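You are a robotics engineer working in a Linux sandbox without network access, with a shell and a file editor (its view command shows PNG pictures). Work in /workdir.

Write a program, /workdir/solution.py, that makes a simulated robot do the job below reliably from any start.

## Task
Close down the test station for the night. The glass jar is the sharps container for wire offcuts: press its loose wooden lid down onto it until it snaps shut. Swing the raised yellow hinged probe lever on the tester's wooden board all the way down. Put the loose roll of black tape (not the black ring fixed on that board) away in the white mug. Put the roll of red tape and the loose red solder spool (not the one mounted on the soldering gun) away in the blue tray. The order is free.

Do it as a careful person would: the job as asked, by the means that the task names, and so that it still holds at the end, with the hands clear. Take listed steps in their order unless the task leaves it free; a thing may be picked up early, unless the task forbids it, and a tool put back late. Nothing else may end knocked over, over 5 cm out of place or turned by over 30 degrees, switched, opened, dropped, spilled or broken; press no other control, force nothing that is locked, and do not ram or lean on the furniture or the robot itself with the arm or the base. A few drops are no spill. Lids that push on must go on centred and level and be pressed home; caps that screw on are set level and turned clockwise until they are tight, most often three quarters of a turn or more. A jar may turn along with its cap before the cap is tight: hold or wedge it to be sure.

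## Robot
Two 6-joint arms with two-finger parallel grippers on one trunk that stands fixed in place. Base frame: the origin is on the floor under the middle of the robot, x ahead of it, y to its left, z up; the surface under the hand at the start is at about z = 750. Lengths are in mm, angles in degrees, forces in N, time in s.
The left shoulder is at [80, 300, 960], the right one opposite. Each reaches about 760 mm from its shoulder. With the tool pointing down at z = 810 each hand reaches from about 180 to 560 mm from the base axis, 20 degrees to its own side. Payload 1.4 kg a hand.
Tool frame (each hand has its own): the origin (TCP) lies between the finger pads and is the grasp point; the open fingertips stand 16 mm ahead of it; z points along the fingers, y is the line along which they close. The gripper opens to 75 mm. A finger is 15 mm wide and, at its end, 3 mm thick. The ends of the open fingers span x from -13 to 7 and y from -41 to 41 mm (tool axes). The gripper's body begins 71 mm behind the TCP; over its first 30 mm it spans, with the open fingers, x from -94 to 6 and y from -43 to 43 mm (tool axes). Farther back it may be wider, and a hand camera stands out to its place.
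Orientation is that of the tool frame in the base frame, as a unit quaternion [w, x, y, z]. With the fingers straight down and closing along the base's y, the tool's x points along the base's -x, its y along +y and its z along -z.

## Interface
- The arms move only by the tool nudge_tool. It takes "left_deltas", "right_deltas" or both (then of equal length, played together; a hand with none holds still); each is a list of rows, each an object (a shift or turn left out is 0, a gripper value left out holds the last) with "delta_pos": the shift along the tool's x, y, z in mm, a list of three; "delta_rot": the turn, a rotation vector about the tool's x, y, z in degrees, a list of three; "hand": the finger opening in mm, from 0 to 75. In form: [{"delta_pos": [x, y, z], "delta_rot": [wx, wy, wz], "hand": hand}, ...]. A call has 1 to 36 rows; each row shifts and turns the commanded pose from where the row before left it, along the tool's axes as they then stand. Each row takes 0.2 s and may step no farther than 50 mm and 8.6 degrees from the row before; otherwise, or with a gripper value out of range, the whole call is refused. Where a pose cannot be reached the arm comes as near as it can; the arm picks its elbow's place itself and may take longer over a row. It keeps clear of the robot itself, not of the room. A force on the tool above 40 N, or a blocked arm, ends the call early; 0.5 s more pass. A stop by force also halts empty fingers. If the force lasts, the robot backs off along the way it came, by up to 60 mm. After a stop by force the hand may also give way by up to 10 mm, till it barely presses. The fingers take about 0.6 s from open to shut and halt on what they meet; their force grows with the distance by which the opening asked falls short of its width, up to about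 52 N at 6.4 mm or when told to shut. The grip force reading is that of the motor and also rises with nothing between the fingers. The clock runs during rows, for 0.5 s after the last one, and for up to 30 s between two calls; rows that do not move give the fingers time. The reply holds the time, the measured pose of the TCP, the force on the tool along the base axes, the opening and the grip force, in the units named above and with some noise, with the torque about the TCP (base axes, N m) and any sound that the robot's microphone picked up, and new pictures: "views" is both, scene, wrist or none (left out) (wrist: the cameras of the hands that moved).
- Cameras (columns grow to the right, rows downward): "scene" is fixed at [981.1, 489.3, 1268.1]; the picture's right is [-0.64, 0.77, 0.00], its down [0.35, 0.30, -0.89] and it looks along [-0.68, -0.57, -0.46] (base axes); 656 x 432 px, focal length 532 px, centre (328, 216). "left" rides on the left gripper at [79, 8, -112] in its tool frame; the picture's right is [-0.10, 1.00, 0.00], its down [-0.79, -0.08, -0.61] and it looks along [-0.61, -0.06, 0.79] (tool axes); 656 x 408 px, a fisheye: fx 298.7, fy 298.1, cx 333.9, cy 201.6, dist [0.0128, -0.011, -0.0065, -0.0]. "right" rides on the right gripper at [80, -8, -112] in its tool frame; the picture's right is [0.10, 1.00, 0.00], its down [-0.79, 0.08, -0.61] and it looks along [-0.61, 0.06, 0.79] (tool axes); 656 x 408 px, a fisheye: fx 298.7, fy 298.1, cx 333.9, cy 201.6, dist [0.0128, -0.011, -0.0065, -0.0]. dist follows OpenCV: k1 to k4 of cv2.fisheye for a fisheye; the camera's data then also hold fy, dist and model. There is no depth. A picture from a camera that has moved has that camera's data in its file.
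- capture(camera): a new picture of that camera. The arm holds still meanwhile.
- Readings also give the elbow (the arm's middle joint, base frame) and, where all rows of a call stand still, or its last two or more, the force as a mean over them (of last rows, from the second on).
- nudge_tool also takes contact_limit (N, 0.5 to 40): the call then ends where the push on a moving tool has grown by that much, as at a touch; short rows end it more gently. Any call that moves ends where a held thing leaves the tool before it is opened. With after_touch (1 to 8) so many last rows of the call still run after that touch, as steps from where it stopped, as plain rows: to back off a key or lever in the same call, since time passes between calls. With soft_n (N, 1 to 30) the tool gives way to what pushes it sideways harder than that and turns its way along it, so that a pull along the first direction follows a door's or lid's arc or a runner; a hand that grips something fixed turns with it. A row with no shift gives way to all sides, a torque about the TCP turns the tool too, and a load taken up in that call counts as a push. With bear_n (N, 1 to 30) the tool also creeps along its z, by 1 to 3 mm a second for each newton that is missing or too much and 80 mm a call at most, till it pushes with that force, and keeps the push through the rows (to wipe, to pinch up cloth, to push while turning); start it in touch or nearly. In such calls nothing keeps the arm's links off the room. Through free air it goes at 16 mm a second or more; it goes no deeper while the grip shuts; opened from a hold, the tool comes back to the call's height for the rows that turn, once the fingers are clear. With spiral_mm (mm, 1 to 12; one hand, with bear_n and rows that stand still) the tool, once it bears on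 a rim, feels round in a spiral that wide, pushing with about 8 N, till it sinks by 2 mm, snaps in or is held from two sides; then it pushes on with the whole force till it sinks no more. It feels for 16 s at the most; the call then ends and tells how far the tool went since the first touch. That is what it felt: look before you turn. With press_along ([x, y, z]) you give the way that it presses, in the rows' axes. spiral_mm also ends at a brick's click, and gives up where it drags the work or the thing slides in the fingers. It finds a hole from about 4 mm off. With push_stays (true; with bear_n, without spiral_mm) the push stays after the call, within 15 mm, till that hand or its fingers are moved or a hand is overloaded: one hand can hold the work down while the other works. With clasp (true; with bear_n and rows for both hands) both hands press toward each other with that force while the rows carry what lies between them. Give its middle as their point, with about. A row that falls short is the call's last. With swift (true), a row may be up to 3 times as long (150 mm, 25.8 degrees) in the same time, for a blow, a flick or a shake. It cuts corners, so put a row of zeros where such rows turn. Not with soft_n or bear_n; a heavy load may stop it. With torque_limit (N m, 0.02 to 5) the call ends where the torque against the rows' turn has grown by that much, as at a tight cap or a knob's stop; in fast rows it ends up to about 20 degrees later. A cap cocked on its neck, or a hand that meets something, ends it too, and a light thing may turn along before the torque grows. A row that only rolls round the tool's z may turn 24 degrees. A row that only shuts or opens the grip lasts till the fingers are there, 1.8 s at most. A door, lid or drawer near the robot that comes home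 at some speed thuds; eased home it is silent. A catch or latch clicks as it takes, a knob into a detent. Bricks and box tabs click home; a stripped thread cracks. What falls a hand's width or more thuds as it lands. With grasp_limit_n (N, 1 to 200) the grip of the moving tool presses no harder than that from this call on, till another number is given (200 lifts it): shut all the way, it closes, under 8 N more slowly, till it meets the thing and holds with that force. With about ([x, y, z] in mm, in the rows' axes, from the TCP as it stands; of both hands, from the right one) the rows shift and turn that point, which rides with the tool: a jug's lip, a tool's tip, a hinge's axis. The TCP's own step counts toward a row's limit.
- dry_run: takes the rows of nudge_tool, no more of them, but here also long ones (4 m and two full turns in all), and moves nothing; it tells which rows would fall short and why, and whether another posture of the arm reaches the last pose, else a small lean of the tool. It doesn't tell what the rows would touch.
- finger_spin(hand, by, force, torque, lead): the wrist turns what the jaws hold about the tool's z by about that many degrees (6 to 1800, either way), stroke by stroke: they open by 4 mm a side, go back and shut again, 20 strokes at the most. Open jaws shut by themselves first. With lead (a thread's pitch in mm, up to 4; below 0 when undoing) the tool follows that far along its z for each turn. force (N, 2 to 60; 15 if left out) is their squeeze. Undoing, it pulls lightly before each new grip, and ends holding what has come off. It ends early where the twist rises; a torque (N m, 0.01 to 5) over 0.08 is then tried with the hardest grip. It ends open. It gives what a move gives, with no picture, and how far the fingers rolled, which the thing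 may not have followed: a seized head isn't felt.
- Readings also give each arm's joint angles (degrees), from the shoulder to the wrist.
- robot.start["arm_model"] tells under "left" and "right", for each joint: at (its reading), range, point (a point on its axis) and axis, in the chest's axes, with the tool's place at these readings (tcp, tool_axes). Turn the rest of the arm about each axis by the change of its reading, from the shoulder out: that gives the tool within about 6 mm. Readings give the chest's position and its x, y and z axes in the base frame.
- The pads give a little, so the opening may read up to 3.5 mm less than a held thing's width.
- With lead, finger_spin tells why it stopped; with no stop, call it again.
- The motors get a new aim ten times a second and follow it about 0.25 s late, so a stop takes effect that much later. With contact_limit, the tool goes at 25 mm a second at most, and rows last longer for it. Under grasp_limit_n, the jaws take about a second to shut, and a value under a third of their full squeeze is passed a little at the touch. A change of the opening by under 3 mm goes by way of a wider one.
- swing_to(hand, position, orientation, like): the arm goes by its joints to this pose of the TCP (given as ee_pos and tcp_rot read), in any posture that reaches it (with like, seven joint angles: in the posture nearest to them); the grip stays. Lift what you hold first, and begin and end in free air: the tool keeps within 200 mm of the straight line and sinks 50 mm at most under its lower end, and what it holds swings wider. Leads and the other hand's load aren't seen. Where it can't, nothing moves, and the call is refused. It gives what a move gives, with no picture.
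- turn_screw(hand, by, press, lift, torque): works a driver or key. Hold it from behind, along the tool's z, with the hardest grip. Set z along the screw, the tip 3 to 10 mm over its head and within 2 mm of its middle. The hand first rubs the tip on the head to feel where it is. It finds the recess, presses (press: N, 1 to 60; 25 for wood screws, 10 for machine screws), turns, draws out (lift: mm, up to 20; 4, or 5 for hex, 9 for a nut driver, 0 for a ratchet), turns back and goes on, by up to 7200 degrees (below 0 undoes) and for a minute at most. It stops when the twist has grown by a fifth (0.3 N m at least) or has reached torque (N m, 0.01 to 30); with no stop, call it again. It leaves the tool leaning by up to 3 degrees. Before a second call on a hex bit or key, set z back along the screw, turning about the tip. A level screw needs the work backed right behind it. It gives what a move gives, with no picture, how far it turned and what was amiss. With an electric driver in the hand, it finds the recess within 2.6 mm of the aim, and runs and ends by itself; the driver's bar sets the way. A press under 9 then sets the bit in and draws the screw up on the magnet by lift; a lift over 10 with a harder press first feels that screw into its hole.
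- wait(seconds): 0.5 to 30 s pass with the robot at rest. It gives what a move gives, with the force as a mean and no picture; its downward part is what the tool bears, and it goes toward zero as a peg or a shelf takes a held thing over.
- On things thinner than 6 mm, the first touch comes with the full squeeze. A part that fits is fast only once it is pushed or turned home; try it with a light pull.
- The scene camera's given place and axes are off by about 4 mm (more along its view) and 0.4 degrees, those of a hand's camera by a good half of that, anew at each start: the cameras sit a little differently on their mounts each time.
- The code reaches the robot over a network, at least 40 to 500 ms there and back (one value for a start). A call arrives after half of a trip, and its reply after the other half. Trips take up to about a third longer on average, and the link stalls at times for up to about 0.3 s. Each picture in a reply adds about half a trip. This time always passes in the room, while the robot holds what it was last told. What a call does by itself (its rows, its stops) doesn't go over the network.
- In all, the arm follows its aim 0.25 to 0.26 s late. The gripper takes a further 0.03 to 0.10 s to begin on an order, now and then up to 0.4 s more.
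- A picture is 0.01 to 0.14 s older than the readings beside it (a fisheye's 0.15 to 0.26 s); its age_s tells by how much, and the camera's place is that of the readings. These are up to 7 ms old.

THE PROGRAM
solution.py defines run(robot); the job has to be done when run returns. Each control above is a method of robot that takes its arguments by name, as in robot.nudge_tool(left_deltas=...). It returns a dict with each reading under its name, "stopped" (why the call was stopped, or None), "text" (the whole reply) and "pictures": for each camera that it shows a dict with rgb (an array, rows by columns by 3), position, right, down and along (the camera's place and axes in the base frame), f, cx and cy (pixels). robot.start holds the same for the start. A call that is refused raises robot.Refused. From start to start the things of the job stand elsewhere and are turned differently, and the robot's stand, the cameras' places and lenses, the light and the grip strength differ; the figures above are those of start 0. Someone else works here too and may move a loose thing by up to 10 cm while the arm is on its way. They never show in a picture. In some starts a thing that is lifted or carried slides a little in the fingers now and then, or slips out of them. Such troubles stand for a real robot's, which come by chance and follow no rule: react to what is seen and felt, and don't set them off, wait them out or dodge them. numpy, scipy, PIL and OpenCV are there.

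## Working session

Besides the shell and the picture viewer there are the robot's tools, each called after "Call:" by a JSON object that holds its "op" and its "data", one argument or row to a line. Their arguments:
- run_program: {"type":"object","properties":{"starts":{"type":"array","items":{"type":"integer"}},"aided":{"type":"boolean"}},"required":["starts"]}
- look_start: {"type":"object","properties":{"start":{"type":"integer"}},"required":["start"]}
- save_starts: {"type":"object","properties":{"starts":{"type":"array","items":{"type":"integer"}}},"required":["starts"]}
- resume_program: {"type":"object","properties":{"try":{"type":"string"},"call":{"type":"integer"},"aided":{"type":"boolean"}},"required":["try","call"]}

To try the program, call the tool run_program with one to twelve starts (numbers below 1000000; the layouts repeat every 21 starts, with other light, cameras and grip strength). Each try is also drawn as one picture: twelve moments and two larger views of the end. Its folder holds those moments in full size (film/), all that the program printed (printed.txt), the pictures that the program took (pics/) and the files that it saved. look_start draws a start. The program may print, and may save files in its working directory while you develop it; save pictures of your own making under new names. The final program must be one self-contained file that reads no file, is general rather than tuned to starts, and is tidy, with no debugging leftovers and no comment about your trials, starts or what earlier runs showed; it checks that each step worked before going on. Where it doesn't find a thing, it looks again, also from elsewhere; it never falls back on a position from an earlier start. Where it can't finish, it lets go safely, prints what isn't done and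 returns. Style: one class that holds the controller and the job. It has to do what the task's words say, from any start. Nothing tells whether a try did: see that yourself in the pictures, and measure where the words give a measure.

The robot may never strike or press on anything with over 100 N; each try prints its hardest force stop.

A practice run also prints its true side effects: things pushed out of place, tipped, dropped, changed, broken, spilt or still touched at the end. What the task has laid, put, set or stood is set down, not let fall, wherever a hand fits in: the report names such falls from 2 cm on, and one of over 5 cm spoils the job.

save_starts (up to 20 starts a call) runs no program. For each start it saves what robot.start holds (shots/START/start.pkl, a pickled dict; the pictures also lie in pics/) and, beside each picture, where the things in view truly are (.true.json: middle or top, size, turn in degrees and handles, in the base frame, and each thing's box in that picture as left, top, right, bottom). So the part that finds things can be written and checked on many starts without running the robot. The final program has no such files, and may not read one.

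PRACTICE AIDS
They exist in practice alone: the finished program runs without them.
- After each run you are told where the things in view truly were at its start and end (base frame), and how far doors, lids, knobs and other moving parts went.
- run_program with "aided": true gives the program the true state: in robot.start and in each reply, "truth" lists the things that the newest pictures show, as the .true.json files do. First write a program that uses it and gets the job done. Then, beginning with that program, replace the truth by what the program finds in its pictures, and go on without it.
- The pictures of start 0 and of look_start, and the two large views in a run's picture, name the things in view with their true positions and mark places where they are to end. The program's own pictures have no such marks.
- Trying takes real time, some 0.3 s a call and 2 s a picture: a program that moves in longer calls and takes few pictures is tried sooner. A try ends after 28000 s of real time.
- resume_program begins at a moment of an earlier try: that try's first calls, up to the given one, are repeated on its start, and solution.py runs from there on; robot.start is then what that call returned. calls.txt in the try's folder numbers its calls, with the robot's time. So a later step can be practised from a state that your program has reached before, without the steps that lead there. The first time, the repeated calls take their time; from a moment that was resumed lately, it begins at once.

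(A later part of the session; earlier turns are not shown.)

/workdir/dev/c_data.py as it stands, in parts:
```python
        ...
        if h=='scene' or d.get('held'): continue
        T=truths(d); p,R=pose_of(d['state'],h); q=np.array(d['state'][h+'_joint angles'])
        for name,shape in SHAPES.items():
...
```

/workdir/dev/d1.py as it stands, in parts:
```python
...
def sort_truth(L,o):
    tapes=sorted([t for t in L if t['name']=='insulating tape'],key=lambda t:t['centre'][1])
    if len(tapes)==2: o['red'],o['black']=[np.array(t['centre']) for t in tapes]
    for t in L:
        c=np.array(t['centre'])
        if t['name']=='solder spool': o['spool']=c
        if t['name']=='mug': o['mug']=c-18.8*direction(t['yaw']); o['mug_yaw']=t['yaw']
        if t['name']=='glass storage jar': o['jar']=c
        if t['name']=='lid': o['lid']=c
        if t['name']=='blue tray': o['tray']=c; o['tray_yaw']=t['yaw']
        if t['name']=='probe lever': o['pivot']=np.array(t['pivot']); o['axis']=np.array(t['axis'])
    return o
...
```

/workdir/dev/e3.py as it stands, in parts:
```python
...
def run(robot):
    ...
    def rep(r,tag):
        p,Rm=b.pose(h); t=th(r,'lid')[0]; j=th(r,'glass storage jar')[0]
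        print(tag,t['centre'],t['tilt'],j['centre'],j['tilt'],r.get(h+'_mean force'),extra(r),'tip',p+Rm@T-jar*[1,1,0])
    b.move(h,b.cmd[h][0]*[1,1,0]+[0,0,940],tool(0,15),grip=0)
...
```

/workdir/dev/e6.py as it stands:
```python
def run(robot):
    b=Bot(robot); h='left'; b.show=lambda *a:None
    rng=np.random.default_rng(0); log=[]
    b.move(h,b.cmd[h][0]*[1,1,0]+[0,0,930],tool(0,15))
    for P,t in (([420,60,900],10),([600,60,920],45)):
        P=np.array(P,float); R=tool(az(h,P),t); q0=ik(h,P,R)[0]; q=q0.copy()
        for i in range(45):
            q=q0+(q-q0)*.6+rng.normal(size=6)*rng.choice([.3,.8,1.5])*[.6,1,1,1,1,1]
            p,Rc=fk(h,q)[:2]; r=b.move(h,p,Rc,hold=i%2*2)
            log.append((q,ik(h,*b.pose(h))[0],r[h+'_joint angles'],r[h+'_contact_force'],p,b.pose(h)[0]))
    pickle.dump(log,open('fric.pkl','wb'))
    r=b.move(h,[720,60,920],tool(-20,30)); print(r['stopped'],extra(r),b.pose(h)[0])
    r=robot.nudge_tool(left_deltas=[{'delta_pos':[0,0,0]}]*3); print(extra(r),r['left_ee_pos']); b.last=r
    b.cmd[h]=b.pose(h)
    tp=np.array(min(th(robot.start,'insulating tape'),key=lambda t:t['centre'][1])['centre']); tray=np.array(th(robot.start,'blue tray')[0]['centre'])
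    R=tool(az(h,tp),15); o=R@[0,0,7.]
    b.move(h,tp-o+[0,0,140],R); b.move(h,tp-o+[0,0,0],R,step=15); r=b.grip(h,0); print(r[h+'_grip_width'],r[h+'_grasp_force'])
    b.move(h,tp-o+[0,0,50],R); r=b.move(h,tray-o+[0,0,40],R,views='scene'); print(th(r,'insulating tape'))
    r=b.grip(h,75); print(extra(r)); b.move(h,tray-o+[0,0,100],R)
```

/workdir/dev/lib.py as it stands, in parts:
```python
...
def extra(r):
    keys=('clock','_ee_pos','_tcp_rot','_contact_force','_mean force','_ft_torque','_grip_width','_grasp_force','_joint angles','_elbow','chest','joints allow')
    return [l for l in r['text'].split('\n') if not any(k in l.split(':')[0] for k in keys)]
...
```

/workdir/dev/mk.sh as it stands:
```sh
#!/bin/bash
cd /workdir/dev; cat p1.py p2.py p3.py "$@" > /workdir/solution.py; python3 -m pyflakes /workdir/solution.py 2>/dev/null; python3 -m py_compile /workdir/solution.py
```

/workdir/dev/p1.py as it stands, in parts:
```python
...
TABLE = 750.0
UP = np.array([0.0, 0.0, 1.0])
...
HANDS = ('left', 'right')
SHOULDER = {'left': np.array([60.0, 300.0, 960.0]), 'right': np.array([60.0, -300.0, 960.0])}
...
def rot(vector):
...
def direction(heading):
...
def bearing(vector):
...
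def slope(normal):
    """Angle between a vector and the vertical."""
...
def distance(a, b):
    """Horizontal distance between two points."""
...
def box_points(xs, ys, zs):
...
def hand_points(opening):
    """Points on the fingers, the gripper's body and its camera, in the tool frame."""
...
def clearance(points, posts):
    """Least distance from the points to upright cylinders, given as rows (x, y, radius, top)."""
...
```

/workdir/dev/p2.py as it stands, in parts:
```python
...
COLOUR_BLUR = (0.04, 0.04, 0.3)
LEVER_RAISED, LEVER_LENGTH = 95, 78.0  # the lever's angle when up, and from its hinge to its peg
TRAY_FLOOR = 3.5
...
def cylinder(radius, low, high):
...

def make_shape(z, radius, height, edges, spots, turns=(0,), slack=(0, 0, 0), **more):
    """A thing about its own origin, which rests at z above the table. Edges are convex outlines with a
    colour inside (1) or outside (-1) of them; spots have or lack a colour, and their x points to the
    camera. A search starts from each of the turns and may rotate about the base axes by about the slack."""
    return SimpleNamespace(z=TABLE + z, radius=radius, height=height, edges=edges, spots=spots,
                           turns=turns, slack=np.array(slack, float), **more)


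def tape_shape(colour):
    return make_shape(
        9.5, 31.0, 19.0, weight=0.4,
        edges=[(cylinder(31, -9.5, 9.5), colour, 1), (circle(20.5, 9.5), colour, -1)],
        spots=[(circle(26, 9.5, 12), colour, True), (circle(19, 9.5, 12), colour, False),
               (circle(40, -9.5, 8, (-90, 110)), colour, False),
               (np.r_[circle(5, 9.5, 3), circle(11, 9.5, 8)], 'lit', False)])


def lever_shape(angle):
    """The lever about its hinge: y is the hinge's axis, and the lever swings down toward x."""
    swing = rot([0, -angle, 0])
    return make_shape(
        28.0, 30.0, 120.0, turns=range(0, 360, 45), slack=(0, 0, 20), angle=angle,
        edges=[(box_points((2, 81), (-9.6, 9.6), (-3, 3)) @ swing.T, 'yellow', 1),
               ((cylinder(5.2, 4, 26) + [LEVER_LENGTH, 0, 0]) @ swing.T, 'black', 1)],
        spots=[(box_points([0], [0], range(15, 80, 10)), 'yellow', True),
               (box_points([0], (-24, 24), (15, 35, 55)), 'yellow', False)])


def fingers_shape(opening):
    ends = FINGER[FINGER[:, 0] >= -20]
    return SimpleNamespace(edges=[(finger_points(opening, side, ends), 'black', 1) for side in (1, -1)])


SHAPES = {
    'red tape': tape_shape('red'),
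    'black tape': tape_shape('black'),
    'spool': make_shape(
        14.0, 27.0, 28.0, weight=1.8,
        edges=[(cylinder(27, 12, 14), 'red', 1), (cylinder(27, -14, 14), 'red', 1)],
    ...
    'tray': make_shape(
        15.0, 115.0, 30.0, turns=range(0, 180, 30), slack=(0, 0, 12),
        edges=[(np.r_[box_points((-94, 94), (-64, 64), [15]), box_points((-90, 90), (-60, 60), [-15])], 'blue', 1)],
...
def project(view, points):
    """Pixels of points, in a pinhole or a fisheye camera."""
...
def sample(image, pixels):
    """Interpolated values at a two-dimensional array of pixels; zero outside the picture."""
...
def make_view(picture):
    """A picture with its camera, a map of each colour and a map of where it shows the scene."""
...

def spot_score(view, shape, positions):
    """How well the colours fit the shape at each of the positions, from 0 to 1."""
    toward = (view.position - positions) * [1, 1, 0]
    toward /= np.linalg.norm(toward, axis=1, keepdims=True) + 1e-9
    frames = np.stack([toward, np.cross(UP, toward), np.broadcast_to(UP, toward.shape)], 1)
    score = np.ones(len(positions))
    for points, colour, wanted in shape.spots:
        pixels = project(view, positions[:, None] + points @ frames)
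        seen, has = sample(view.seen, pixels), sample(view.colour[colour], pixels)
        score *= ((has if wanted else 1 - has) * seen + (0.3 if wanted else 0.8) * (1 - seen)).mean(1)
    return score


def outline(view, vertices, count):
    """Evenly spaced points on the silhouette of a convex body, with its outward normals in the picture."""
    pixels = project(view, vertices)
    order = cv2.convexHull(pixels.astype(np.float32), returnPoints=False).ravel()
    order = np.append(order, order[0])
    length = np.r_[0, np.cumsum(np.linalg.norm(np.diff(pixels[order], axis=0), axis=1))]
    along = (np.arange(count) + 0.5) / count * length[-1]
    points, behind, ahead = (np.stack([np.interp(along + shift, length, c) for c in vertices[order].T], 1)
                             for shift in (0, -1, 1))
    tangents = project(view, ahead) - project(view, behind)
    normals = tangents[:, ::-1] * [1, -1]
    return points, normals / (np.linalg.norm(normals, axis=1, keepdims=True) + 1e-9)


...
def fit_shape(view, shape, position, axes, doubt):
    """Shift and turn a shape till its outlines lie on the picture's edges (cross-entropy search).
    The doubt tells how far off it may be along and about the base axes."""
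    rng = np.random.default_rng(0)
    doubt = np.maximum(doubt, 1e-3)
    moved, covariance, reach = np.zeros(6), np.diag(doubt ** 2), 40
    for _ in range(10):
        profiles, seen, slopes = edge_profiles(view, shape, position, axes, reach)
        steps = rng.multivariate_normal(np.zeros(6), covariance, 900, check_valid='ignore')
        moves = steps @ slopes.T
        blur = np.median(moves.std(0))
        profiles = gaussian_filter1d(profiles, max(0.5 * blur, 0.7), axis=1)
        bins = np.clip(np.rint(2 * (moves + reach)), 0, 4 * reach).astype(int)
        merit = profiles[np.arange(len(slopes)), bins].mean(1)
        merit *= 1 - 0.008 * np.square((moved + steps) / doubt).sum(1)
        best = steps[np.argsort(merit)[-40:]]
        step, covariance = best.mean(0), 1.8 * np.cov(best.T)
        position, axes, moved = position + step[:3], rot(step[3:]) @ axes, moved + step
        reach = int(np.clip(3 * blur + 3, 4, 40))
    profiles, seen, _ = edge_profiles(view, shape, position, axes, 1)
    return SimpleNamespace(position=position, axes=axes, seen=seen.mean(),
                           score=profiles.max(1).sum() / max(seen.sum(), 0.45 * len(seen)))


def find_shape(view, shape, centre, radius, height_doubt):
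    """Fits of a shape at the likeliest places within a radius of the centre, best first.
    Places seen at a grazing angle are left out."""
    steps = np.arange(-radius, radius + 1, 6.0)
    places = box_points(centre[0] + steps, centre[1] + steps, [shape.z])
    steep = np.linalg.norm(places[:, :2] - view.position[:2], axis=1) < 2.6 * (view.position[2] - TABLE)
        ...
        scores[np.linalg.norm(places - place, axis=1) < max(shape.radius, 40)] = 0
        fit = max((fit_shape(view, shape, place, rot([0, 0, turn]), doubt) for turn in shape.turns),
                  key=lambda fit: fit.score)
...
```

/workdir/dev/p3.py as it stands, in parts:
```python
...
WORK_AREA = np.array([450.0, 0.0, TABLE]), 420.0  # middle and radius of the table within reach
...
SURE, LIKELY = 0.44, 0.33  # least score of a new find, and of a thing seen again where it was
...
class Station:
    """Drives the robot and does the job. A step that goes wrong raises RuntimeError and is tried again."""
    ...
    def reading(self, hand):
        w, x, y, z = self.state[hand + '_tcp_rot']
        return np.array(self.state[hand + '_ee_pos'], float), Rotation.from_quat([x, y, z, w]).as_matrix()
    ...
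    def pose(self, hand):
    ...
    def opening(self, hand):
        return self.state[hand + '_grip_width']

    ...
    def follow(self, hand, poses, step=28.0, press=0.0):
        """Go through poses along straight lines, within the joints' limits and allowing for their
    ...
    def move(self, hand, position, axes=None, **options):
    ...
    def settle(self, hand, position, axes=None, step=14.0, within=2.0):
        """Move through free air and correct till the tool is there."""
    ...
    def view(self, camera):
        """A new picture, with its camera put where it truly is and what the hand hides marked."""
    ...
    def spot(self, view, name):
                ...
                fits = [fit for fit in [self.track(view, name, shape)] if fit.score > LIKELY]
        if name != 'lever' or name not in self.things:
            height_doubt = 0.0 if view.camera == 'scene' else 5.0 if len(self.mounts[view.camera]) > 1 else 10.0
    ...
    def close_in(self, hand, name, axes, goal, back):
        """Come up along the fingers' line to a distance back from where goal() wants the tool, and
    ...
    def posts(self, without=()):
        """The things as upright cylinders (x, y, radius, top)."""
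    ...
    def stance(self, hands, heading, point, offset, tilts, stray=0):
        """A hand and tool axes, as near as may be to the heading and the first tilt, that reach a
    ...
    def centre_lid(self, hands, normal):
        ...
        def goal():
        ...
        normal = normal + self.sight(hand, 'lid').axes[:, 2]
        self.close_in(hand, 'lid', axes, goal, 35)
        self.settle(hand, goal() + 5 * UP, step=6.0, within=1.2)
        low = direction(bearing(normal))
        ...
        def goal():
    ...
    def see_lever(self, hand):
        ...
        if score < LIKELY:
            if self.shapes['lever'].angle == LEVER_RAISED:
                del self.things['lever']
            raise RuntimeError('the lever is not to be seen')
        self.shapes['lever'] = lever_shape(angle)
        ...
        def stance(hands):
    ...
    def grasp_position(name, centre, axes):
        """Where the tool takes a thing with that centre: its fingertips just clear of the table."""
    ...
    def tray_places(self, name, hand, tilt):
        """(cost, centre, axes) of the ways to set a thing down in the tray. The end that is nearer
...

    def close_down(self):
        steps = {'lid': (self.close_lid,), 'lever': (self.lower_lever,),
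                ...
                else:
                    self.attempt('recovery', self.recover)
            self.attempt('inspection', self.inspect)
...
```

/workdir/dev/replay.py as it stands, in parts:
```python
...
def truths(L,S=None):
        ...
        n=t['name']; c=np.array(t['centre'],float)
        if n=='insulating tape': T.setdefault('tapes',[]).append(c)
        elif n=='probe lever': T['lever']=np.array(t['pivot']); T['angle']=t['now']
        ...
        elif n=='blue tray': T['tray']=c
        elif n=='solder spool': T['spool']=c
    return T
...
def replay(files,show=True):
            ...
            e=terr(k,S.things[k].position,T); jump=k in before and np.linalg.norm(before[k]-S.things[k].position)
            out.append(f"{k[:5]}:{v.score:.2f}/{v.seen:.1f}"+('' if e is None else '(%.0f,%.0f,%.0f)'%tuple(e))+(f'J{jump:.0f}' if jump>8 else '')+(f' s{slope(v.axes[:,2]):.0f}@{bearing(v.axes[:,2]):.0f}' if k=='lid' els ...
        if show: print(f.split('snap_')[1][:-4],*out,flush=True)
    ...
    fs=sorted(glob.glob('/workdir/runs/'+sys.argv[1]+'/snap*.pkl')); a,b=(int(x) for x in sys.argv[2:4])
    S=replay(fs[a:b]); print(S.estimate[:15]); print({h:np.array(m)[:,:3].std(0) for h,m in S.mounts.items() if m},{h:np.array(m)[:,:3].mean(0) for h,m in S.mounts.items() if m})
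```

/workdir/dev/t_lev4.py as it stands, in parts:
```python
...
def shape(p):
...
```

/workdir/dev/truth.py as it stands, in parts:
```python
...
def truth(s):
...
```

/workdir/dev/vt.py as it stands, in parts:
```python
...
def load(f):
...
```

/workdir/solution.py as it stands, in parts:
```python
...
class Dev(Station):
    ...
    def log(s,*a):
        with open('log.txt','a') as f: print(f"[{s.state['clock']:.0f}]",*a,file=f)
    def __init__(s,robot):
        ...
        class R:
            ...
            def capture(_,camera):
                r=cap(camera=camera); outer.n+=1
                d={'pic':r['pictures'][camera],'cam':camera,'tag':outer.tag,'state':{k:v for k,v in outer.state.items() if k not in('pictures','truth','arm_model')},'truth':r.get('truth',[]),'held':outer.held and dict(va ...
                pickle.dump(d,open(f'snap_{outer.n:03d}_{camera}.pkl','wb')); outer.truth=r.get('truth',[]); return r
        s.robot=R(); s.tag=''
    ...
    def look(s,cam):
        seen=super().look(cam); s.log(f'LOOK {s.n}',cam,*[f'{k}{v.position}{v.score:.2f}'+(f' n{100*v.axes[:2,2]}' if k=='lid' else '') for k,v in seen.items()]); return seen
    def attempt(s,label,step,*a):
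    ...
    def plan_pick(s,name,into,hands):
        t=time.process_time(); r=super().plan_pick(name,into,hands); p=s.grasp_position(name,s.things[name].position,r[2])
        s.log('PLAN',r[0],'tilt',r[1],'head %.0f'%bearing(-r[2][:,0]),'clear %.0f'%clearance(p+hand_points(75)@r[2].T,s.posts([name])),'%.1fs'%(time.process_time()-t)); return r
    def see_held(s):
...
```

View /workdir/dev/z.png

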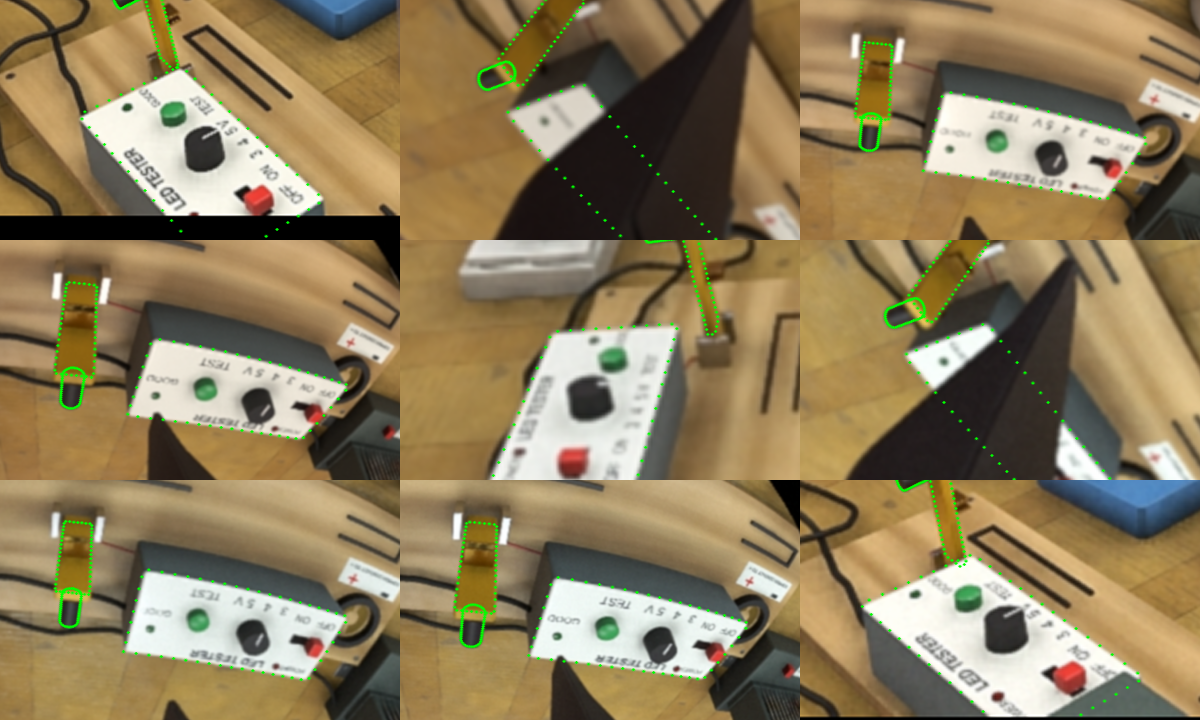

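```bash
cd /workdir/dev; python3 - <<'E'
s=open('p2.py').read()
a=s.index("def make_shape("); b=s.index("def tape_shape(")
s=s[:a]+'''def make_shape(z, radius, height, edges, spots, marks=None, slack=(0, 0, 0), **more):
    """A thing about its own origin, which rests at z above the table. Edges are convex outlines with a
    colour inside (1) or outside (-1) of them. Spots have or lack a colour, and their x points to the
    camera. Marks of a colour tell how the thing is turned. A fit may rotate it by about the slack."""
    return SimpleNamespace(z=TABLE + z, radius=radius, height=height, edges=edges, spots=spots, marks=marks,
                           slack=np.array(slack, float), **more)


'''+s[b:]
a=s.index("def lever_shape("); b=s.index("def fingers_shape(")
s=s[:a]+'''def lever_shape(angle):
    """The lever about its hinge, with the tester's white panel beside it: y is the hinge's axis,
    and the lever swings down toward x."""
    swing = rot([0, -angle, 0])
    return make_shape(
        28.0, 30.0, 120.0, slack=(0, 0, 8), angle=angle,
        edges=[(box_points((4, 80.5), (-9.4, 9.4), (-2.6, 2.6)) @ swing.T, 'yellow', 1),
               ((cylinder(5.4, 4, 26) + [LEVER_LENGTH, 0, 0]) @ swing.T, 'black', 1),
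               (box_points((-86.5, -12.5), (-212.5, -45), [34.5]), 'white', 1)],
        spots=[(box_points([0], [0], range(15, 80, 10)), 'yellow', True),
               (box_points([0], (-24, 24), (15, 35, 55)), 'yellow', False)],
        marks=(box_points((-76, -62, -36, -22), range(-200, -50, 16), [34.5]), 'white'))


'''+s[b:]
s=s.replace("95, 78.0","95, 77.0")
s=s.replace("15.0, 115.0, 30.0, turns=range(0, 180, 30), slack=(0, 0, 12),","15.0, 115.0, 30.0, slack=(0, 0, 12), marks=(box_points((-84, -70, 70, 84), range(-50, 51, 20), [5]), 'blue'),")
s=s.replace('''def spot_score(view, shape, positions):''','''def colour_share(view, points, colour, wanted):
    """For each row of points, the share that has, or lacks, a colour. Hidden points count in part."""
    pixels = project(view, points)
    seen, has = sample(view.seen, pixels), sample(view.colour[colour], pixels)
    return ((has if wanted else 1 - has) * seen + (0.3 if wanted else 0.8) * (1 - seen)).mean(1)


def spot_score(view, shape, positions):''')
a=s.index("    score = np.ones(len(positions))"); b=s.index("def outline(")
s=s[:a]+'''    return np.prod([colour_share(view, positions[:, None] + points @ frames, colour, wanted)
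                    for points, colour, wanted in shape.spots], 0)


def likely_turns(view, shape, position):
    """The axes with which a shape at a position best shows its marks."""
    if shape.marks is None:
        return [np.eye(3)]
    points, colour = shape.marks
    turns = np.array([rot([0, 0, turn]) for turn in range(0, 360, 8)])
    return turns[np.argsort(colour_share(view, position + points @ turns.transpose(0, 2, 1), colour, True))[-4:]]


'''+s[b:]
s=s.replace("fit = max((fit_shape(view, shape, place, rot([0, 0, turn]), doubt) for turn in shape.turns),","fit = max((fit_shape(view, shape, place, axes, doubt) for axes in likely_turns(view, shape, place)),")
open('p2.py','w').write(s)
s=open('p3.py').read()
s=s.replace("if name != 'lever' or name not in self.things:","if shape is SHAPES[name]:")
s=s.replace("        self.close_in(hand, 'lid', axes, goal, 35)\n        self.follow(hand, [(goal() + 8 * UP, axes), (goal(), axes)], step=6.0)","        self.settle(hand, goal() + 12 * UP)\n        self.move(hand, goal(), step=6.0)")
s=s.replace("            if self.shapes['lever'].angle == LEVER_RAISED:\n                del self.things['lever']\n","")
open('p3.py','w').write(s)
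E
cat > t_scene.py <<'E'
from replay import *
import json
res={k:[] for k in SHAPES}
for s in list(range(int(sys.argv[1]),78,2)):
    st=pickle.load(open(f'../shots/{s}/start.pkl','rb')); v=make_view(st['pictures']['scene'])
    L=json.load(open(glob.glob(f'../shots/{s}/**/*scene*.true.json',recursive=True)[0])); L=L if isinstance(L,list) else L['things']; T=truths(L)
    for k in ('tray','lever'):
        F=find_shape(v,SHAPES[k],*WORK_AREA,0.); f=F[0] if F else None
        if k not in T: continue
        t=[t for t in L if t['name'] in({'tray':'blue tray','lever':'probe lever'}[k],)][0]
        if f is None: print(s,k,'none'); continue
        dy=(bearing(f.axes[:,1])-t['yaw']+90)%180-90 if k=='tray' else (bearing(-f.axes[:,1])-bearing(np.array(t['axis']))+180)%360-180
        e=np.linalg.norm(f.position-T[k]); res[k].append((f.score,e,abs(dy)))
        if f.score<SURE or e>35 or abs(dy)>5: print(s,k,round(f.score,2),round(e),round(dy))
for k,r in res.items():
    if r: print(k,len(r),np.percentile(r,[0,10,50,90,100],axis=0).round(2).T.tolist())
E
(OMP_NUM_THREADS=1 python3 t_scene.py 0 & OMP_NUM_THREADS=1 python3 t_scene.py 1; wait)
```

```text
1 tray 0.19 60 81
5 tray 0.17 36 -90
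7 tray 0.17 40 90
9 tray 0.25 93 77
11 tray 0.15 78 71
11 lever 0.41 6 0
13 tray 0.22 12 0
15 tray 0.39 8 0
17 tray 0.4 53 -89
19 tray 0.15 30 -88
23 tray 0.15 86 87
25 tray 0.35 52 -89
27 tray 0.18 24 2
29 tray 0.33 34 -81
31 tray 0.11 122 82
33 tray 0.26 32 87
35 tray 0.18 8 -1
35 lever 0.38 11 0
37 tray 0.33 51 89
39 tray 0.3 24 88
41 tray 0.38 4 0
43 tray 0.18 77 -87
43 lever 0.49 36 -1
45 tray 0.2 93 80
47 tray 0.33 47 -83
49 tray 0.36 45 -81
51 tray 0.43 11 0
53 tray 0.31 7 0
55 tray 0.18 41 90
57 tray 0.42 14 1
59 tray 0.3 3 -1
61 tray 0.27 39 -88
63 tray 0.15 37 -88
65 tray 0.22 42 90
65 lever 0.19 69 -7
67 tray 0.33 37 88
67 lever 0.19 54 -4
69 tray 0.41 2 0
71 tray 0.34 10 0
73 tray 0.41 47 -89
75 tray 0.12 31 -88
77 tray 0.21 91 81
tray 39 [[0.11, 0.15, 0.27, 0.42, 0.52], [2.32, 7.15, 37.04, 86.6, 121.93], [0.04, 0.32, 80.99, 89.5, 89.74]]
lever 39 [[0.19, 0.46, 0.58, 0.63, 0.71], [0.48, 3.83, 10.85, 24.04, 68.72], [0.01, 0.05, 0.39, 1.25, 7.47]]
0 tray 0.37 8 -4
2 tray 0.18 56 59
4 tray 0.28 60 80
6 tray 0.23 6 1
8 tray 0.3 39 83
10 tray 0.34 51 -89
12 tray 0.13 113 65
14 tray 0.13 60 -88
16 tray 0.19 69 87
18 tray 0.4 51 -85
20 tray 0.13 111 82
22 tray 0.12 95 60
24 tray 0.36 7 3
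26 tray 0.35 74 77
28 tray 0.33 5 -1
32 tray 0.15 38 -87
34 tray 0.14 43 90
36 tray 0.23 31 89
40 tray 0.14 97 64
42 tray 0.1 120 74
44 tray 0.21 52 -89
46 tray 0.25 21 1
48 tray 0.16 39 89
50 tray 0.33 46 89
52 tray 0.25 66 70
54 tray 0.17 113 78
56 tray 0.41 50 -89
58 tray 0.22 53 -84
60 tray 0.27 32 -89
62 tray 0.38 6 0
64 tray 0.25 40 -89
68 tray 0.42 47 88
70 tray 0.27 7 0
72 tray 0.27 53 -88
74 tray 0.15 47 -88
76 tray 0.21 40 -90
tray 39 [[0.1, 0.13, 0.25, 0.41, 0.54], [1.97, 6.82, 47.04, 100.25, 120.02], [0.08, 0.64, 81.96, 89.11, 89.88]]
lever 39 [[0.47, 0.5, 0.56, 0.63, 0.66], [1.27, 2.16, 9.1, 19.82, 30.43], [0.0, 0.06, 0.4, 1.0, 2.26]]
```

```bash
cd /workdir/dev; python3 - <<'E'
s=open('p2.py').read()
s=s.replace("edges, spots, marks=None, slack","edges, spots, turns=(0,), marks=None, slack")
s=s.replace('''camera. Marks of a colour tell how the thing is turned. A fit may rotate it by about the slack."""''','''camera. A search starts from each of the turns, or from those in which the marks show their colour
    best, and may rotate the shape about the base axes by about the slack."""''')
s=s.replace("spots=spots, marks=marks,\n                           slack=","spots=spots, marks=marks,\n                           turns=np.array([rot([0, 0, turn]) for turn in turns]), slack=")
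s=s.replace("28.0, 30.0, 120.0, slack=(0, 0, 8), angle=angle,","28.0, 30.0, 120.0, turns=range(0, 360, 8), slack=(0, 0, 8), angle=angle,")
s=s.replace("slack=(0, 0, 12), marks=(box_points((-84, -70, 70, 84), range(-50, 51, 20), [5]), 'blue'),","turns=range(0, 180, 30), slack=(0, 0, 12),")
a=s.index("    if shape.marks is None:"); b=s.index("def outline(")
s=s[:a]+'''    if shape.marks is None:
        return shape.turns
    points, colour = shape.marks
    shares = colour_share(view, position + points @ shape.turns.transpose(0, 2, 1), colour, True)
    return shape.turns[np.argsort(shares)[-4:]]


'''+s[b:]
open('p2.py','w').write(s)
E
sed -i "s/if f.score<SURE or e>35 or abs(dy)>5: print/if f.score>SURE and (e>35 or abs(dy)>5): print/" t_scene.py
(OMP_NUM_THREADS=1 python3 t_scene.py 0 & OMP_NUM_THREADS=1 python3 t_scene.py 1; wait)
cat > hook.py <<'E'


import pickle, time, sys
np.set_printoptions(precision=1,suppress=True,linewidth=170)
def truths(L):
    T={}
    for t in L:
        n=t['name']; c=np.array(t['centre'],float)
        if n=='insulating tape': T.setdefault('tapes',[]).append(c)
        elif n=='probe lever': T['lever']=np.array(t['pivot']); T['angle']=t['now']
        elif n=='lid': T[n]=c; T['tilt']=t['tilt']
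        elif n=='glass storage jar': T['jar']=c
        elif n=='mug': T[n]=c-19*direction(t['yaw'])+[0,0,.5]
        elif n=='blue tray': T['tray']=c
        elif n=='solder spool': T['spool']=c
    return T
class Dev(Station):
    n=0; truth={}
    def log(s,*a):
        with open('log.txt','a') as f: print(f"[{s.state['clock']:.0f}]",*a,file=f)
    def __init__(s,robot):
        super().__init__(robot); cap=robot.capture; outer=s
        class R:
            def __getattr__(_,k): return getattr(robot,k)
            def capture(_,camera):
                r=cap(camera=camera); outer.n+=1
                d={'pic':r['pictures'][camera],'cam':camera,'tag':outer.tag,'state':{k:v for k,v in outer.state.items() if k not in('pictures','truth','arm_model')},'truth':r.get('truth',[]),'held':outer.held and dict(vars(outer.held)),
                   'mem':{k:getattr(outer,k) for k in('things','estimate','covariance','mounts','done')},'angle':outer.shapes['lever'].angle}
                pickle.dump(d,open(f'snap_{outer.n:03d}_{camera}.pkl','wb')); outer.truth=truths(r.get('truth',[])); return r
        s.robot=R(); s.tag=''
    def nudge(s,hand,rows,**o):
        try: super().nudge(hand,rows,**o)
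        finally:
            f=sys._getframe(1); names=[]
            while f and len(names)<5: names.append(f.f_code.co_name); f=f.f_back
            p,R=s.pose(hand); keys=('clock','_ee_pos','_tcp_rot','_contact_force','_mean force','_ft_torque','_grip_width','_grasp_force','_joint angles','_elbow','chest','joints allow')
            s.log('/'.join(n for n in names[::-1] if n not in('follow','move','attempt','close_down','run','nudge')),hand[0],len(rows),'aim',s.aim[hand][0],'err',p-s.aim[hand][0],'w',s.opening(hand),*[l for l in s.state['text'].split('\n') if not any(k in l.split(':')[0] for k in keys)])
    def look(s,cam):
        seen=super().look(cam); out=[]; T=s.truth
        for k,v in seen.items():
            p=s.things[k].position; c=T.get('tapes',[]) if 'tape' in k else [T[k]] if k in T else []
            out.append(f"{k[:5]}:{v.score:.2f}"+('[%.0f,%.0f,%.0f]'%tuple(p) if not c else '(%.0f,%.0f,%.0f)'%tuple(min((p-x for x in c),key=np.linalg.norm)))+(f' s{slope(v.axes[:,2]):.0f}@{bearing(v.axes[:,2]):.0f}' if k=='lid' else ''))
        s.log(f'LOOK {s.n}',cam,*out,*([f"TRUE lid {T['lid']} {T['tilt']} jar {T.get('jar')}"] if s.tag=='lid' and 'lid' in T else []),*([f'HELD {s.held.offset} lean {slope(s.pose(cam)[1]@s.held.turn[:,2]):.0f}'] if s.held and cam==s.held.hand else [])); return seen
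    def place(s,name,position,axes,doubt):
        if name in s.things: s.log('PLACE',name,s.things[name].position,'->',position,doubt)
        super().place(name,position,axes,doubt)
    def see_lever(s,hand):
        a=super().see_lever(hand); s.log('LEVER',s.n,a,'true',s.truth.get('angle')); return a
    def attempt(s,label,step,*a):
        if label!='recovery': s.tag=label
        s.log('=====',label)
        def wrapped():
            try: step(*a)
            except Exception as e: s.log('TROUBLE',label,repr(e)); raise
        return super().attempt(label,wrapped)
    def plan_pick(s,name,into,hands):
        t=time.process_time(); r=super().plan_pick(name,into,hands); p=s.grasp_position(name,s.things[name].position,r[2])
        s.log('PLAN',r[0],'tilt',r[1],'head %.0f'%bearing(-r[2][:,0]),'clear %.0f'%clearance(p+hand_points(75)@r[2].T,s.posts([name])),'%.1fs'%(time.process_time()-t)); return r
def run(robot):
    Dev(robot).close_down()
E
cat > t_plan.py <<'E'
"""plan feasibility on the true layouts"""
from replay import *
import json
class Q: pass
def layout(s):
    T={}; tapes=[]
    for f in glob.glob(f'../shots/{s}/**/*.true.json',recursive=True):
        L=json.load(open(f)); L=L if isinstance(L,list) else L['things']; t=truths(L); tapes+=t.pop('tapes',[]); T.update(t)
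        for x in L:
            if x['name']=='blue tray': T['ty']=x['yaw']
            if x['name']=='probe lever': T['ly']=bearing(np.array(x['axis']))+90
    tapes=np.unique(np.array(tapes),axis=0); i=np.linalg.norm(tapes-T['tray'],axis=1).argmin(); T['red tape']=tapes[i]; T['black tape']=tapes[1-i]
    q=Q(); q.start=pickle.load(open(f'../shots/{s}/start.pkl','rb')); S=Station(q)
    for k in SHAPES: S.place(k,T[k],rot([0,0,{'tray':T['ty']+90,'lever':T['ly']}.get(k,0)]),(1,1,1))
    S.shapes['lever']=lever_shape(0); S.done={'lid','lever'}; return S
def plan_all(S):
    out=[]
    for name,into in (('red tape','tray'),('spool','tray'),('black tape','mug')):
        try:
            h,t,ax=S.plan_pick(name,into,HANDS); c=S.things[name].position; p=S.grasp_position(name,c,ax)
            o=f"{name[:3]} {h[0]} t{t} a{(bearing(-ax[:,0])-bearing(c-SHOULDER[h])):.0f} c{clearance(p+hand_points(75)@ax.T,S.posts([name])):.0f}"
            if into=='tray':
                cost,centre,ax=min(S.tray_places(name,h,t),key=lambda w:w[0]+0.05*distance(w[1],p)); tr=S.things['tray']
                o+=f" ->{((centre-tr.position)@tr.axes)[:2]} c{clearance(S.grasp_position(name,centre,ax)+hand_points(2*SHAPES[name].radius+10)@ax.T,S.posts([name])):.0f}"; S.place(name,centre,np.eye(3),(1,1,1)); S.done.add(name)
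            else:
                m=S.things['mug'].position+47.5*UP; _,ax=S.stance([h],bearing(m-SHOULDER[h]),m+36*UP,np.array([1,0,11.]),range(t,60,2)); o+=f' ->t{180-slope(ax[:,2]):.0f}'
        except RuntimeError as e: o=f'!!{name} {e}'
        out.append(o)
    return out
if __name__=='__main__':
    for s in range(int(sys.argv[1]),21,2): print(s,' | '.join(plan_all(layout(s))),flush=True)
E
(OMP_NUM_THREADS=1 python3 t_plan.py 0 & OMP_NUM_THREADS=1 python3 t_plan.py 1; wait) | sort -n
```

```text
tray 39 [[0.11, 0.17, 0.29, 0.47, 0.54], [1.88, 3.53, 10.98, 31.71, 121.83], [0.03, 0.14, 0.75, 23.26, 88.65]]
lever 39 [[0.47, 0.5, 0.56, 0.63, 0.66], [1.27, 2.16, 9.1, 19.82, 30.43], [0.0, 0.06, 0.4, 1.0, 2.26]]
43 lever 0.49 36 -1
47 tray 0.51 44 -5
tray 39 [[0.15, 0.18, 0.31, 0.5, 0.53], [2.75, 3.59, 10.87, 65.69, 116.43], [0.02, 0.09, 1.32, 7.52, 71.8]]
lever 39 [[0.19, 0.46, 0.58, 0.63, 0.71], [0.48, 3.83, 10.85, 24.04, 68.72], [0.01, 0.05, 0.39, 1.25, 7.47]]
0 red r t12 a0 c32 ->[44.  0.] c18 | spo l t12 a0 c22 ->[-44.  -0.] c21 | bla l t24 a0 c38 ->t54
1 red l t18 a-15 c19 ->[44. -0.] c18 | spo l t12 a30 c26 ->[-44.   0.] c21 | bla l t18 a-30 c29 ->t42
2 red r t12 a15 c11 ->[44. -0.] c18 | spo l t12 a30 c30 ->[-44.   0.] c21 | bla l t18 a-30 c19 ->t40
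4 red r t12 a0 c27 ->[44. -0.] c17 | spo l t30 a0 c29 ->[-44.   0.] c20 | bla l t42 a-60 c47 ->t42
6 red l t36 a-15 c17 ->[44.  0.] c16 | spo l t30 a-45 c19 ->[-44.  -0.] c20 | bla l t18 a-30 c28 ->t42
8 red l t12 a75 c24 ->[-44.  -0.] c18 | spo l t18 a0 c23 ->[44. -0.] c21 | bla l t18 a-30 c20 ->t38
10 red l t30 a0 c18 ->[44.  0.] c17 | spo l t36 a-30 c26 ->[-44.  -0.] c19 | bla l t18 a-30 c32 ->t36
12 red l t18 a-0 c21 ->[44.  0.] c18 | spo l t24 a-60 c24 ->[-44.  -0.] c21 | bla l t36 a-45 c34 ->t40
14 red r t12 a-0 c22 ->[44.  0.] c17 | spo l t12 a15 c22 ->[-44.  -0.] c21 | bla l t18 a-15 c21 ->t38
16 red l t12 a75 c34 ->[44.  0.] c19 | spo l t12 a15 c33 ->[-44.  -0.] c23 | bla l t18 a0 c22 ->t44
18 red l t30 a-0 c23 ->[-44.  -0.] c18 | spo l t12 a0 c21 ->[44.  0.] c20 | bla l t18 a-15 c26 ->t42
20 red l t30 a-0 c19 ->[-44.  -0.] c16 | spo l t18 a30 c16 ->[44.  0.] c21 | bla l t18 a-15 c31 ->t38Traceback (most recent call last):
  File "/workdir/dev/t_plan.py", line 31, in <module>
    for s in range(int(sys.argv[1]),21,2): print(s,' | '.join(plan_all(layout(s))),flush=True)
                                                                       ~~~~~~^^^
  File "/workdir/dev/t_plan.py", line 14, in layout
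    for k in SHAPES: S.place(k,T[k],rot([0,0,{'tray':T['ty']+90,'lever':T['ly']}.get(k,0)]),(1,1,1))
                               ~^^^
KeyError: 'lid'
```

```bash
cd /workdir/dev; ./mk.sh hook.py
```

```text
(no output)
```

Call:
{"op": "run_program", "data": {
  "starts": [21,24,27,30],
  "aided": true
}}

```text
start 21: the program ran to its end; ended at 207 s after 129 calls; force stops 0; side effects: none; picture: runs/017_start21/film.png
truly, at the start (base frame, mm): glass storage jar middle [530.0, -64.0, 792.0], turned -135.0 degrees; probe lever middle [570.0, -281.0, 823.0], turned to 95.0 degrees (shut 0.0, open 95.0); insulating tape middle [590.0, 133.0, 759.0], turned 76.0 degrees; mug middle [658.0, 6.0, 797.0], turned 146.0 degrees; solder spool middle [506.0, 86.0, 764.0], turned -76.0 degrees; blue tray middle [385.0, -145.0, 765.0], turned -132.0 degrees; insulating tape middle [405.0, 11.0, 759.0], turned 130.0 degrees; kitchen scale middle [262.0, -283.0, 759.0], turned -135.0 degrees; led tester cord middle [550.0, -379.0, 776.0]; fume fan cord middle [612.0, -350.0, 761.0]; led tester plug middle [552.0, -495.0, 787.0], turned -135.0 degrees; kitchen scale tare button middle [162.0, -261.0, 769.0], slid to -0.0 (shut 0.0, open 2.0); lid middle [527.0, -67.0, 844.0], turned -135.0 degrees; test button middle [660.0, -242.0, 817.0], slid to -0.0 (shut 0.0, open 4.0); fume fan plug middle [481.0, -566.0, 787.0], turned -135.0 degrees; short wire middle [539.0, -72.0, 756.0], turned -135.0 degrees
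truly, at the end (base frame, mm): glass storage jar middle [531.0, -63.0, 792.0], turned -135.0 degrees; probe lever middle [532.0, -244.0, 780.0], turned to -0.0 degrees (shut 0.0, open 95.0); mug middle [658.0, 6.0, 797.0], turned 146.0 degrees; solder spool middle [345.0, -113.0, 768.0], turned -106.0 degrees; blue tray middle [385.0, -146.0, 765.0], turned -132.0 degrees; insulating tape middle [414.0, -173.0, 763.0], turned 47.0 degrees; kitchen scale middle [262.0, -283.0, 759.0], turned -135.0 degrees; kitchen scale tare button middle [162.0, -261.0, 769.0], slid to -0.0 (shut 0.0, open 2.0); led tester cord middle [550.0, -379.0, 776.0]; fume fan plug middle [481.0, -566.0, 787.0], turned -135.0 degrees; led tester plug middle [552.0, -495.0, 787.0], turned -135.0 degrees; lid middle [531.0, -63.0, 837.0], turned -136.0 degrees; fume fan cord middle [612.0, -350.0, 761.0]; test button middle [660.0, -242.0, 817.0], slid to -0.0 (shut 0.0, open 4.0); voltage dial middle [696.0, -212.0, 820.0], turned to 0.0 degrees (shut -40.0, open 40.0); soldering gun plug middle [490.0, 90.0, 665.0], turned -135.0 degrees
truly, parts that move: probe lever turns from 0 (shut) to 95 (open) degrees: 95 at the start, -0 to 95 on the way, -0 at the end; kitchen scale tare button slides from 0 (shut) to 2 (open) mm: -0 at the start, -0 to -0 on the way, -0 at the end; test button slides from 0 (shut) to 4 (open) mm: -0 at the start, -0 to -0 on the way, -0 at the end; voltage dial turns from -40 (shut) to 40 (open) degrees: 0 at the start, 0 to 0 on the way, 0 at the end; tester power switch slides from 0 (shut) to 12 (open) mm: 0 at the start, 0 to 0 on the way, 0 at the end; top bench drawer unit drawer slides from 0 (shut) to 315 (open) mm: 0 at the start, 0 to 0 on the way, 0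 at the end; gun power switch slides from 0 (shut) to 8 (open) mm: 8 at the start, 8 to 8 on the way, 8 at the end; pliers handle turns from 0 (shut) to 32 (open) degrees: 17 at the start, 17 to 17 on the way, 17 at the end
lever: stopped in row 4 (right hand): the held thing left the tool; the commanded pose is now the measured one
The test station is closed down.

start 24: the program ran to its end; ended at 261 s after 172 calls; force stops 0; side effects: none; picture: runs/017_start24/film.png
truly, at the start (base frame, mm): glass storage jar middle [420.0, -20.0, 792.0], turned -90.0 degrees; probe lever middle [601.0, -146.0, 823.0], turned to 95.0 degrees (shut 0.0, open 95.0); insulating tape middle [337.0, 179.0, 759.0], turned -176.0 degrees; mug middle [470.0, 92.0, 797.0], turned 11.0 degrees; solder spool middle [293.0, 89.0, 764.0], turned 135.0 degrees; blue tray middle [375.0, -180.0, 765.0], turned -87.0 degrees; insulating tape middle [326.0, -52.0, 759.0], turned -87.0 degrees; pliers handle middle [418.0, 299.0, 755.0], turned to 17.0 degrees (shut 0.0, open 32.0); long-nose pliers middle [395.0, 326.0, 755.0], turned -117.0 degrees; gun power switch middle [302.0, 337.0, 786.0], slid to 8.0 (shut 0.0, open 8.0); soldering gun middle [306.0, 384.0, 766.0], turned -88.0 degrees; lamp cap middle [447.0, 396.0, 756.0], turned -31.0 degrees; steel wool middle [525.0, 265.0, 768.0], turned -90.0 degrees; steel dish middle [525.0, 265.0, 759.0], turned -90.0 degrees; lamp cap middle [443.0, 450.0, 756.0], turned 92.0 degrees; solder feed trigger middle [285.0, 429.0, 763.0], slid to -0.0 (shut 0.0, open 9.0)
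truly, at the end (base frame, mm): glass storage jar middle [420.0, -20.0, 792.0], turned -90.0 degrees; probe lever middle [549.0, -146.0, 780.0], turned to -0.0 degrees (shut 0.0, open 95.0); insulating tape middle [454.0, 87.0, 766.0], turned 180.0 degrees; mug middle [470.0, 92.0, 797.0], turned 11.0 degrees; solder spool middle [415.0, -178.0, 768.0], turned 81.0 degrees; blue tray middle [375.0, -180.0, 765.0], turned -87.0 degrees; insulating tape middle [326.0, -52.0, 759.0], turned -87.0 degrees; gun power switch middle [302.0, 337.0, 786.0], slid to 8.0 (shut 0.0, open 8.0); soldering gun middle [306.0, 384.0, 766.0], turned -88.0 degrees; kitchen scale tare button middle [299.0, -420.0, 769.0], slid to -0.0 (shut 0.0, open 2.0); kitchen scale middle [385.0, -365.0, 759.0], turned -90.0 degrees; long-nose pliers middle [395.0, 326.0, 755.0], turned -117.0 degrees; solder feed trigger middle [285.0, 429.0, 763.0], slid to -0.0 (shut 0.0, open 9.0); pliers handle middle [418.0, 299.0, 755.0], turned to 17.0 degrees (shut 0.0, open 32.0); plastic chip middle [330.0, 445.0, 751.0], turned -90.0 degrees; lamp cap middle [447.0, 396.0, 756.0], turned -31.0 degrees
truly, parts that move: probe lever turns from 0 (shut) to 95 (open) degrees: 95 at the start, -0 to 95 on the way, -0 at the end; pliers handle turns from 0 (shut) to 32 (open) degrees: 17 at the start, 17 to 17 on the way, 17 at the end; gun power switch slides from 0 (shut) to 8 (open) mm: 8 at the start, 8 to 8 on the way, 8 at the end; solder feed trigger slides from 0 (shut) to 9 (open) mm: -0 at the start, -0 to -0 on the way, -0 at the end; kitchen scale tare button slides from 0 (shut) to 2 (open) mm: -0 at the start, -0 to -0 on the way, -0 at the end; test button slides from 0 (shut) to 4 (open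) mm: -0 at the start, -0 to -0 on the way, -0 at the end; voltage dial turns from -40 (shut) to 40 (open) degrees: 0 at the start, 0 to 0 on the way, 0 at the end; tester power switch slides from 0 (shut) to 12 (open) mm: 0 at the start, 0 to 0 on the way, 0 at the end
lever: stopped in row 6 (right hand): the held thing left the tool; the commanded pose is now the measured one
red tape: right hand out of reach, approached as far as the arm can: row 7 (row 7: the arm would meet the robot's body; short by 6.0 mm and 0.0 degrees)
red tape: right hand out of reach, approached as far as the arm can: row 5 (row 5: the arm would meet the robot's body; short by 8.0 mm and 0.0 degrees)
red tape: right hand out of reach, approached as far as the arm can: row 5 (row 5: the arm would meet the robot's body; short by 8.0 mm and 0.0 degrees)
red tape: right hand out of reach, approached as far as the arm can: row 5 (row 5: the arm would meet the robot's body; short by 9.0 mm and 0.0 degrees)
red tape: right hand out of reach, approached as far as the arm can: row 5 (row 5: the arm would meet the robot's body; short by 9.0 mm and 0.0 degrees)
red tape: right hand out of reach, approached as far as the arm can: row 5 (row 5: the arm would meet the robot's body; short by 9.0 mm and 0.0 degrees)
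red tape: right hand out of reach, approached as far as the arm can: row 5 (row 5: the arm would meet the robot's body; short by 10.0 mm and 0.0 degrees)
red tape: right hand out of reach, approached as far as the arm can: row 5 (row 5: the arm would meet the robot's body; short by 10.0 mm and 0.0 degrees)
Not done: red tape

start 27: the program ran to its end; ended at 227 s after 138 calls; force stops 0; side effects: none; picture: runs/017_start27/film.png
truly, at the start (base frame, mm): glass storage jar middle [530.0, 7.0, 792.0], turned -135.0 degrees; probe lever middle [570.0, -210.0, 823.0], turned to 95.0 degrees (shut 0.0, open 95.0); insulating tape middle [588.0, 203.0, 759.0], turned -20.0 degrees; mug middle [663.0, 79.0, 797.0], turned 43.0 degrees; solder spool middle [511.0, 117.0, 764.0], turned 61.0 degrees; blue tray middle [385.0, -74.0, 765.0], turned -132.0 degrees; insulating tape middle [433.0, 54.0, 759.0], turned -42.0 degrees; led tester cord middle [550.0, -308.0, 776.0]; kitchen scale middle [262.0, -212.0, 759.0], turned -135.0 degrees; led tester plug middle [552.0, -424.0, 787.0], turned -135.0 degrees; fume fan plug middle [481.0, -495.0, 787.0], turned -135.0 degrees; fume fan cord middle [612.0, -279.0, 761.0]; soldering gun plug middle [490.0, 160.0, 665.0], turned -135.0 degrees; test button middle [660.0, -171.0, 817.0], slid to -0.0 (shut 0.0, open 4.0); lid middle [527.0, 3.0, 844.0], turned -135.0 degrees; short wire middle [526.0, 11.0, 756.0], turned -135.0 degrees
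truly, at the end (base frame, mm): glass storage jar middle [531.0, 7.0, 792.0], turned -135.0 degrees; probe lever middle [532.0, -173.0, 780.0], turned to -0.0 degrees (shut 0.0, open 95.0); mug middle [663.0, 79.0, 797.0], turned 43.0 degrees; solder spool middle [350.0, -47.0, 768.0], turned 91.0 degrees; blue tray middle [385.0, -74.0, 765.0], turned -132.0 degrees; insulating tape middle [420.0, -106.0, 763.0], turned -41.0 degrees; kitchen scale middle [262.0, -212.0, 759.0], turned -135.0 degrees; kitchen scale tare button middle [162.0, -190.0, 769.0], slid to -0.0 (shut 0.0, open 2.0); fume fan plug middle [481.0, -495.0, 787.0], turned -135.0 degrees; led tester cord middle [550.0, -308.0, 776.0]; led tester plug middle [552.0, -424.0, 787.0], turned -135.0 degrees; fume fan cord middle [612.0, -279.0, 761.0]; soldering gun plug middle [490.0, 160.0, 665.0], turned -135.0 degrees; test button middle [660.0, -171.0, 817.0], slid to -0.0 (shut 0.0, open 4.0); lid middle [531.0, 8.0, 838.0], turned -134.0 degrees
truly, parts that move: probe lever turns from 0 (shut) to 95 (open) degrees: 95 at the start, -0 to 95 on the way, -0 at the end; test button slides from 0 (shut) to 4 (open) mm: -0 at the start, -0 to -0 on the way, -0 at the end; voltage dial turns from -40 (shut) to 40 (open) degrees: 0 at the start, 0 to 0 on the way, 0 at the end; kitchen scale tare button slides from 0 (shut) to 2 (open) mm: -0 at the start, -0 to -0 on the way, -0 at the end; tester power switch slides from 0 (shut) to 12 (open) mm: 0 at the start, 0 to 0 on the way, 0 at the end; pliers handle turns from 0 (shut) to 32 (open) degrees: 17 at the start, 17 to 17 on the way, 17 at the end; gun power switch slides from 0 (shut) to 8 (open) mm: 8 at the start, 8 to 8 on the way, 8 at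 the end
spool: the spool has been moved
The test station is closed down.

start 30: the program ran to its end; ended at 225 s after 124 calls; force stops 0; side effects: none; picture: runs/017_start30/film.png
truly, at the start (base frame, mm): glass storage jar middle [530.0, -64.0, 792.0], turned -135.0 degrees; probe lever middle [570.0, -281.0, 823.0], turned to 95.0 degrees (shut 0.0, open 95.0); insulating tape middle [581.0, 111.0, 759.0], turned -163.0 degrees; mug middle [661.0, 25.0, 797.0], turned 73.0 degrees; solder spool middle [495.0, 71.0, 764.0], turned -135.0 degrees; blue tray middle [371.0, -151.0, 765.0], turned -136.0 degrees; insulating tape middle [455.0, 10.0, 759.0], turned -44.0 degrees; kitchen scale tare button middle [162.0, -261.0, 769.0], slid to -0.0 (shut 0.0, open 2.0); kitchen scale middle [262.0, -283.0, 759.0], turned -135.0 degrees; lid middle [527.0, -67.0, 844.0], turned -135.0 degrees
truly, at the end (base frame, mm): glass storage jar middle [530.0, -64.0, 792.0], turned -135.0 degrees; probe lever middle [532.0, -244.0, 780.0], turned to -0.0 degrees (shut 0.0, open 95.0); mug middle [661.0, 25.0, 797.0], turned 74.0 degrees; solder spool middle [339.0, -117.0, 768.0], turned 167.0 degrees; blue tray middle [371.0, -151.0, 765.0], turned -135.0 degrees; insulating tape middle [394.0, -192.0, 763.0], turned -148.0 degrees; kitchen scale middle [262.0, -283.0, 759.0], turned -135.0 degrees; kitchen scale tare button middle [162.0, -261.0, 769.0], slid to -0.0 (shut 0.0, open 2.0); led tester cord middle [550.0, -379.0, 776.0]; fume fan plug middle [481.0, -566.0, 787.0], turned -135.0 degrees; led tester plug middle [552.0, -495.0, 787.0], turned -135.0 degrees; lid middle [530.0, -64.0, 837.0], turned -137.0 degrees; fume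 fan cord middle [612.0, -350.0, 761.0]; test button middle [660.0, -242.0, 817.0], slid to -0.0 (shut 0.0, open 4.0); soldering gun plug middle [490.0, 90.0, 665.0], turned -135.0 degrees; voltage dial middle [696.0, -212.0, 820.0], turned to 0.0 degrees (shut -40.0, open 40.0)
truly, parts that move: probe lever turns from 0 (shut) to 95 (open) degrees: 95 at the start, -0 to 95 on the way, -0 at the end; kitchen scale tare button slides from 0 (shut) to 2 (open) mm: -0 at the start, -0 to -0 on the way, -0 at the end; test button slides from 0 (shut) to 4 (open) mm: -0 at the start, -0 to -0 on the way, -0 at the end; voltage dial turns from -40 (shut) to 40 (open) degrees: 0 at the start, 0 to 0 on the way, 0 at the end; tester power switch slides from 0 (shut) to 12 (open) mm: 0 at the start, 0 to 0 on the way, 0 at the end; top bench drawer unit drawer slides from 0 (shut) to 315 (open) mm: 0 at the start, 0 to 0 on the way, 0 at the end; pliers handle turns from 0 (shut) to 32 (open) degrees: 17 at the start, 17 to 17 on the way, 17 at the end; gun power switch slides from 0 (shut) to 8 (open) mm: 8 at the start, 8 to 8 on the way, 8 at the end
lever: stopped in row 7 (right hand): the held thing left the tool; the commanded pose is now the measured one
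The test station is closed down.
```

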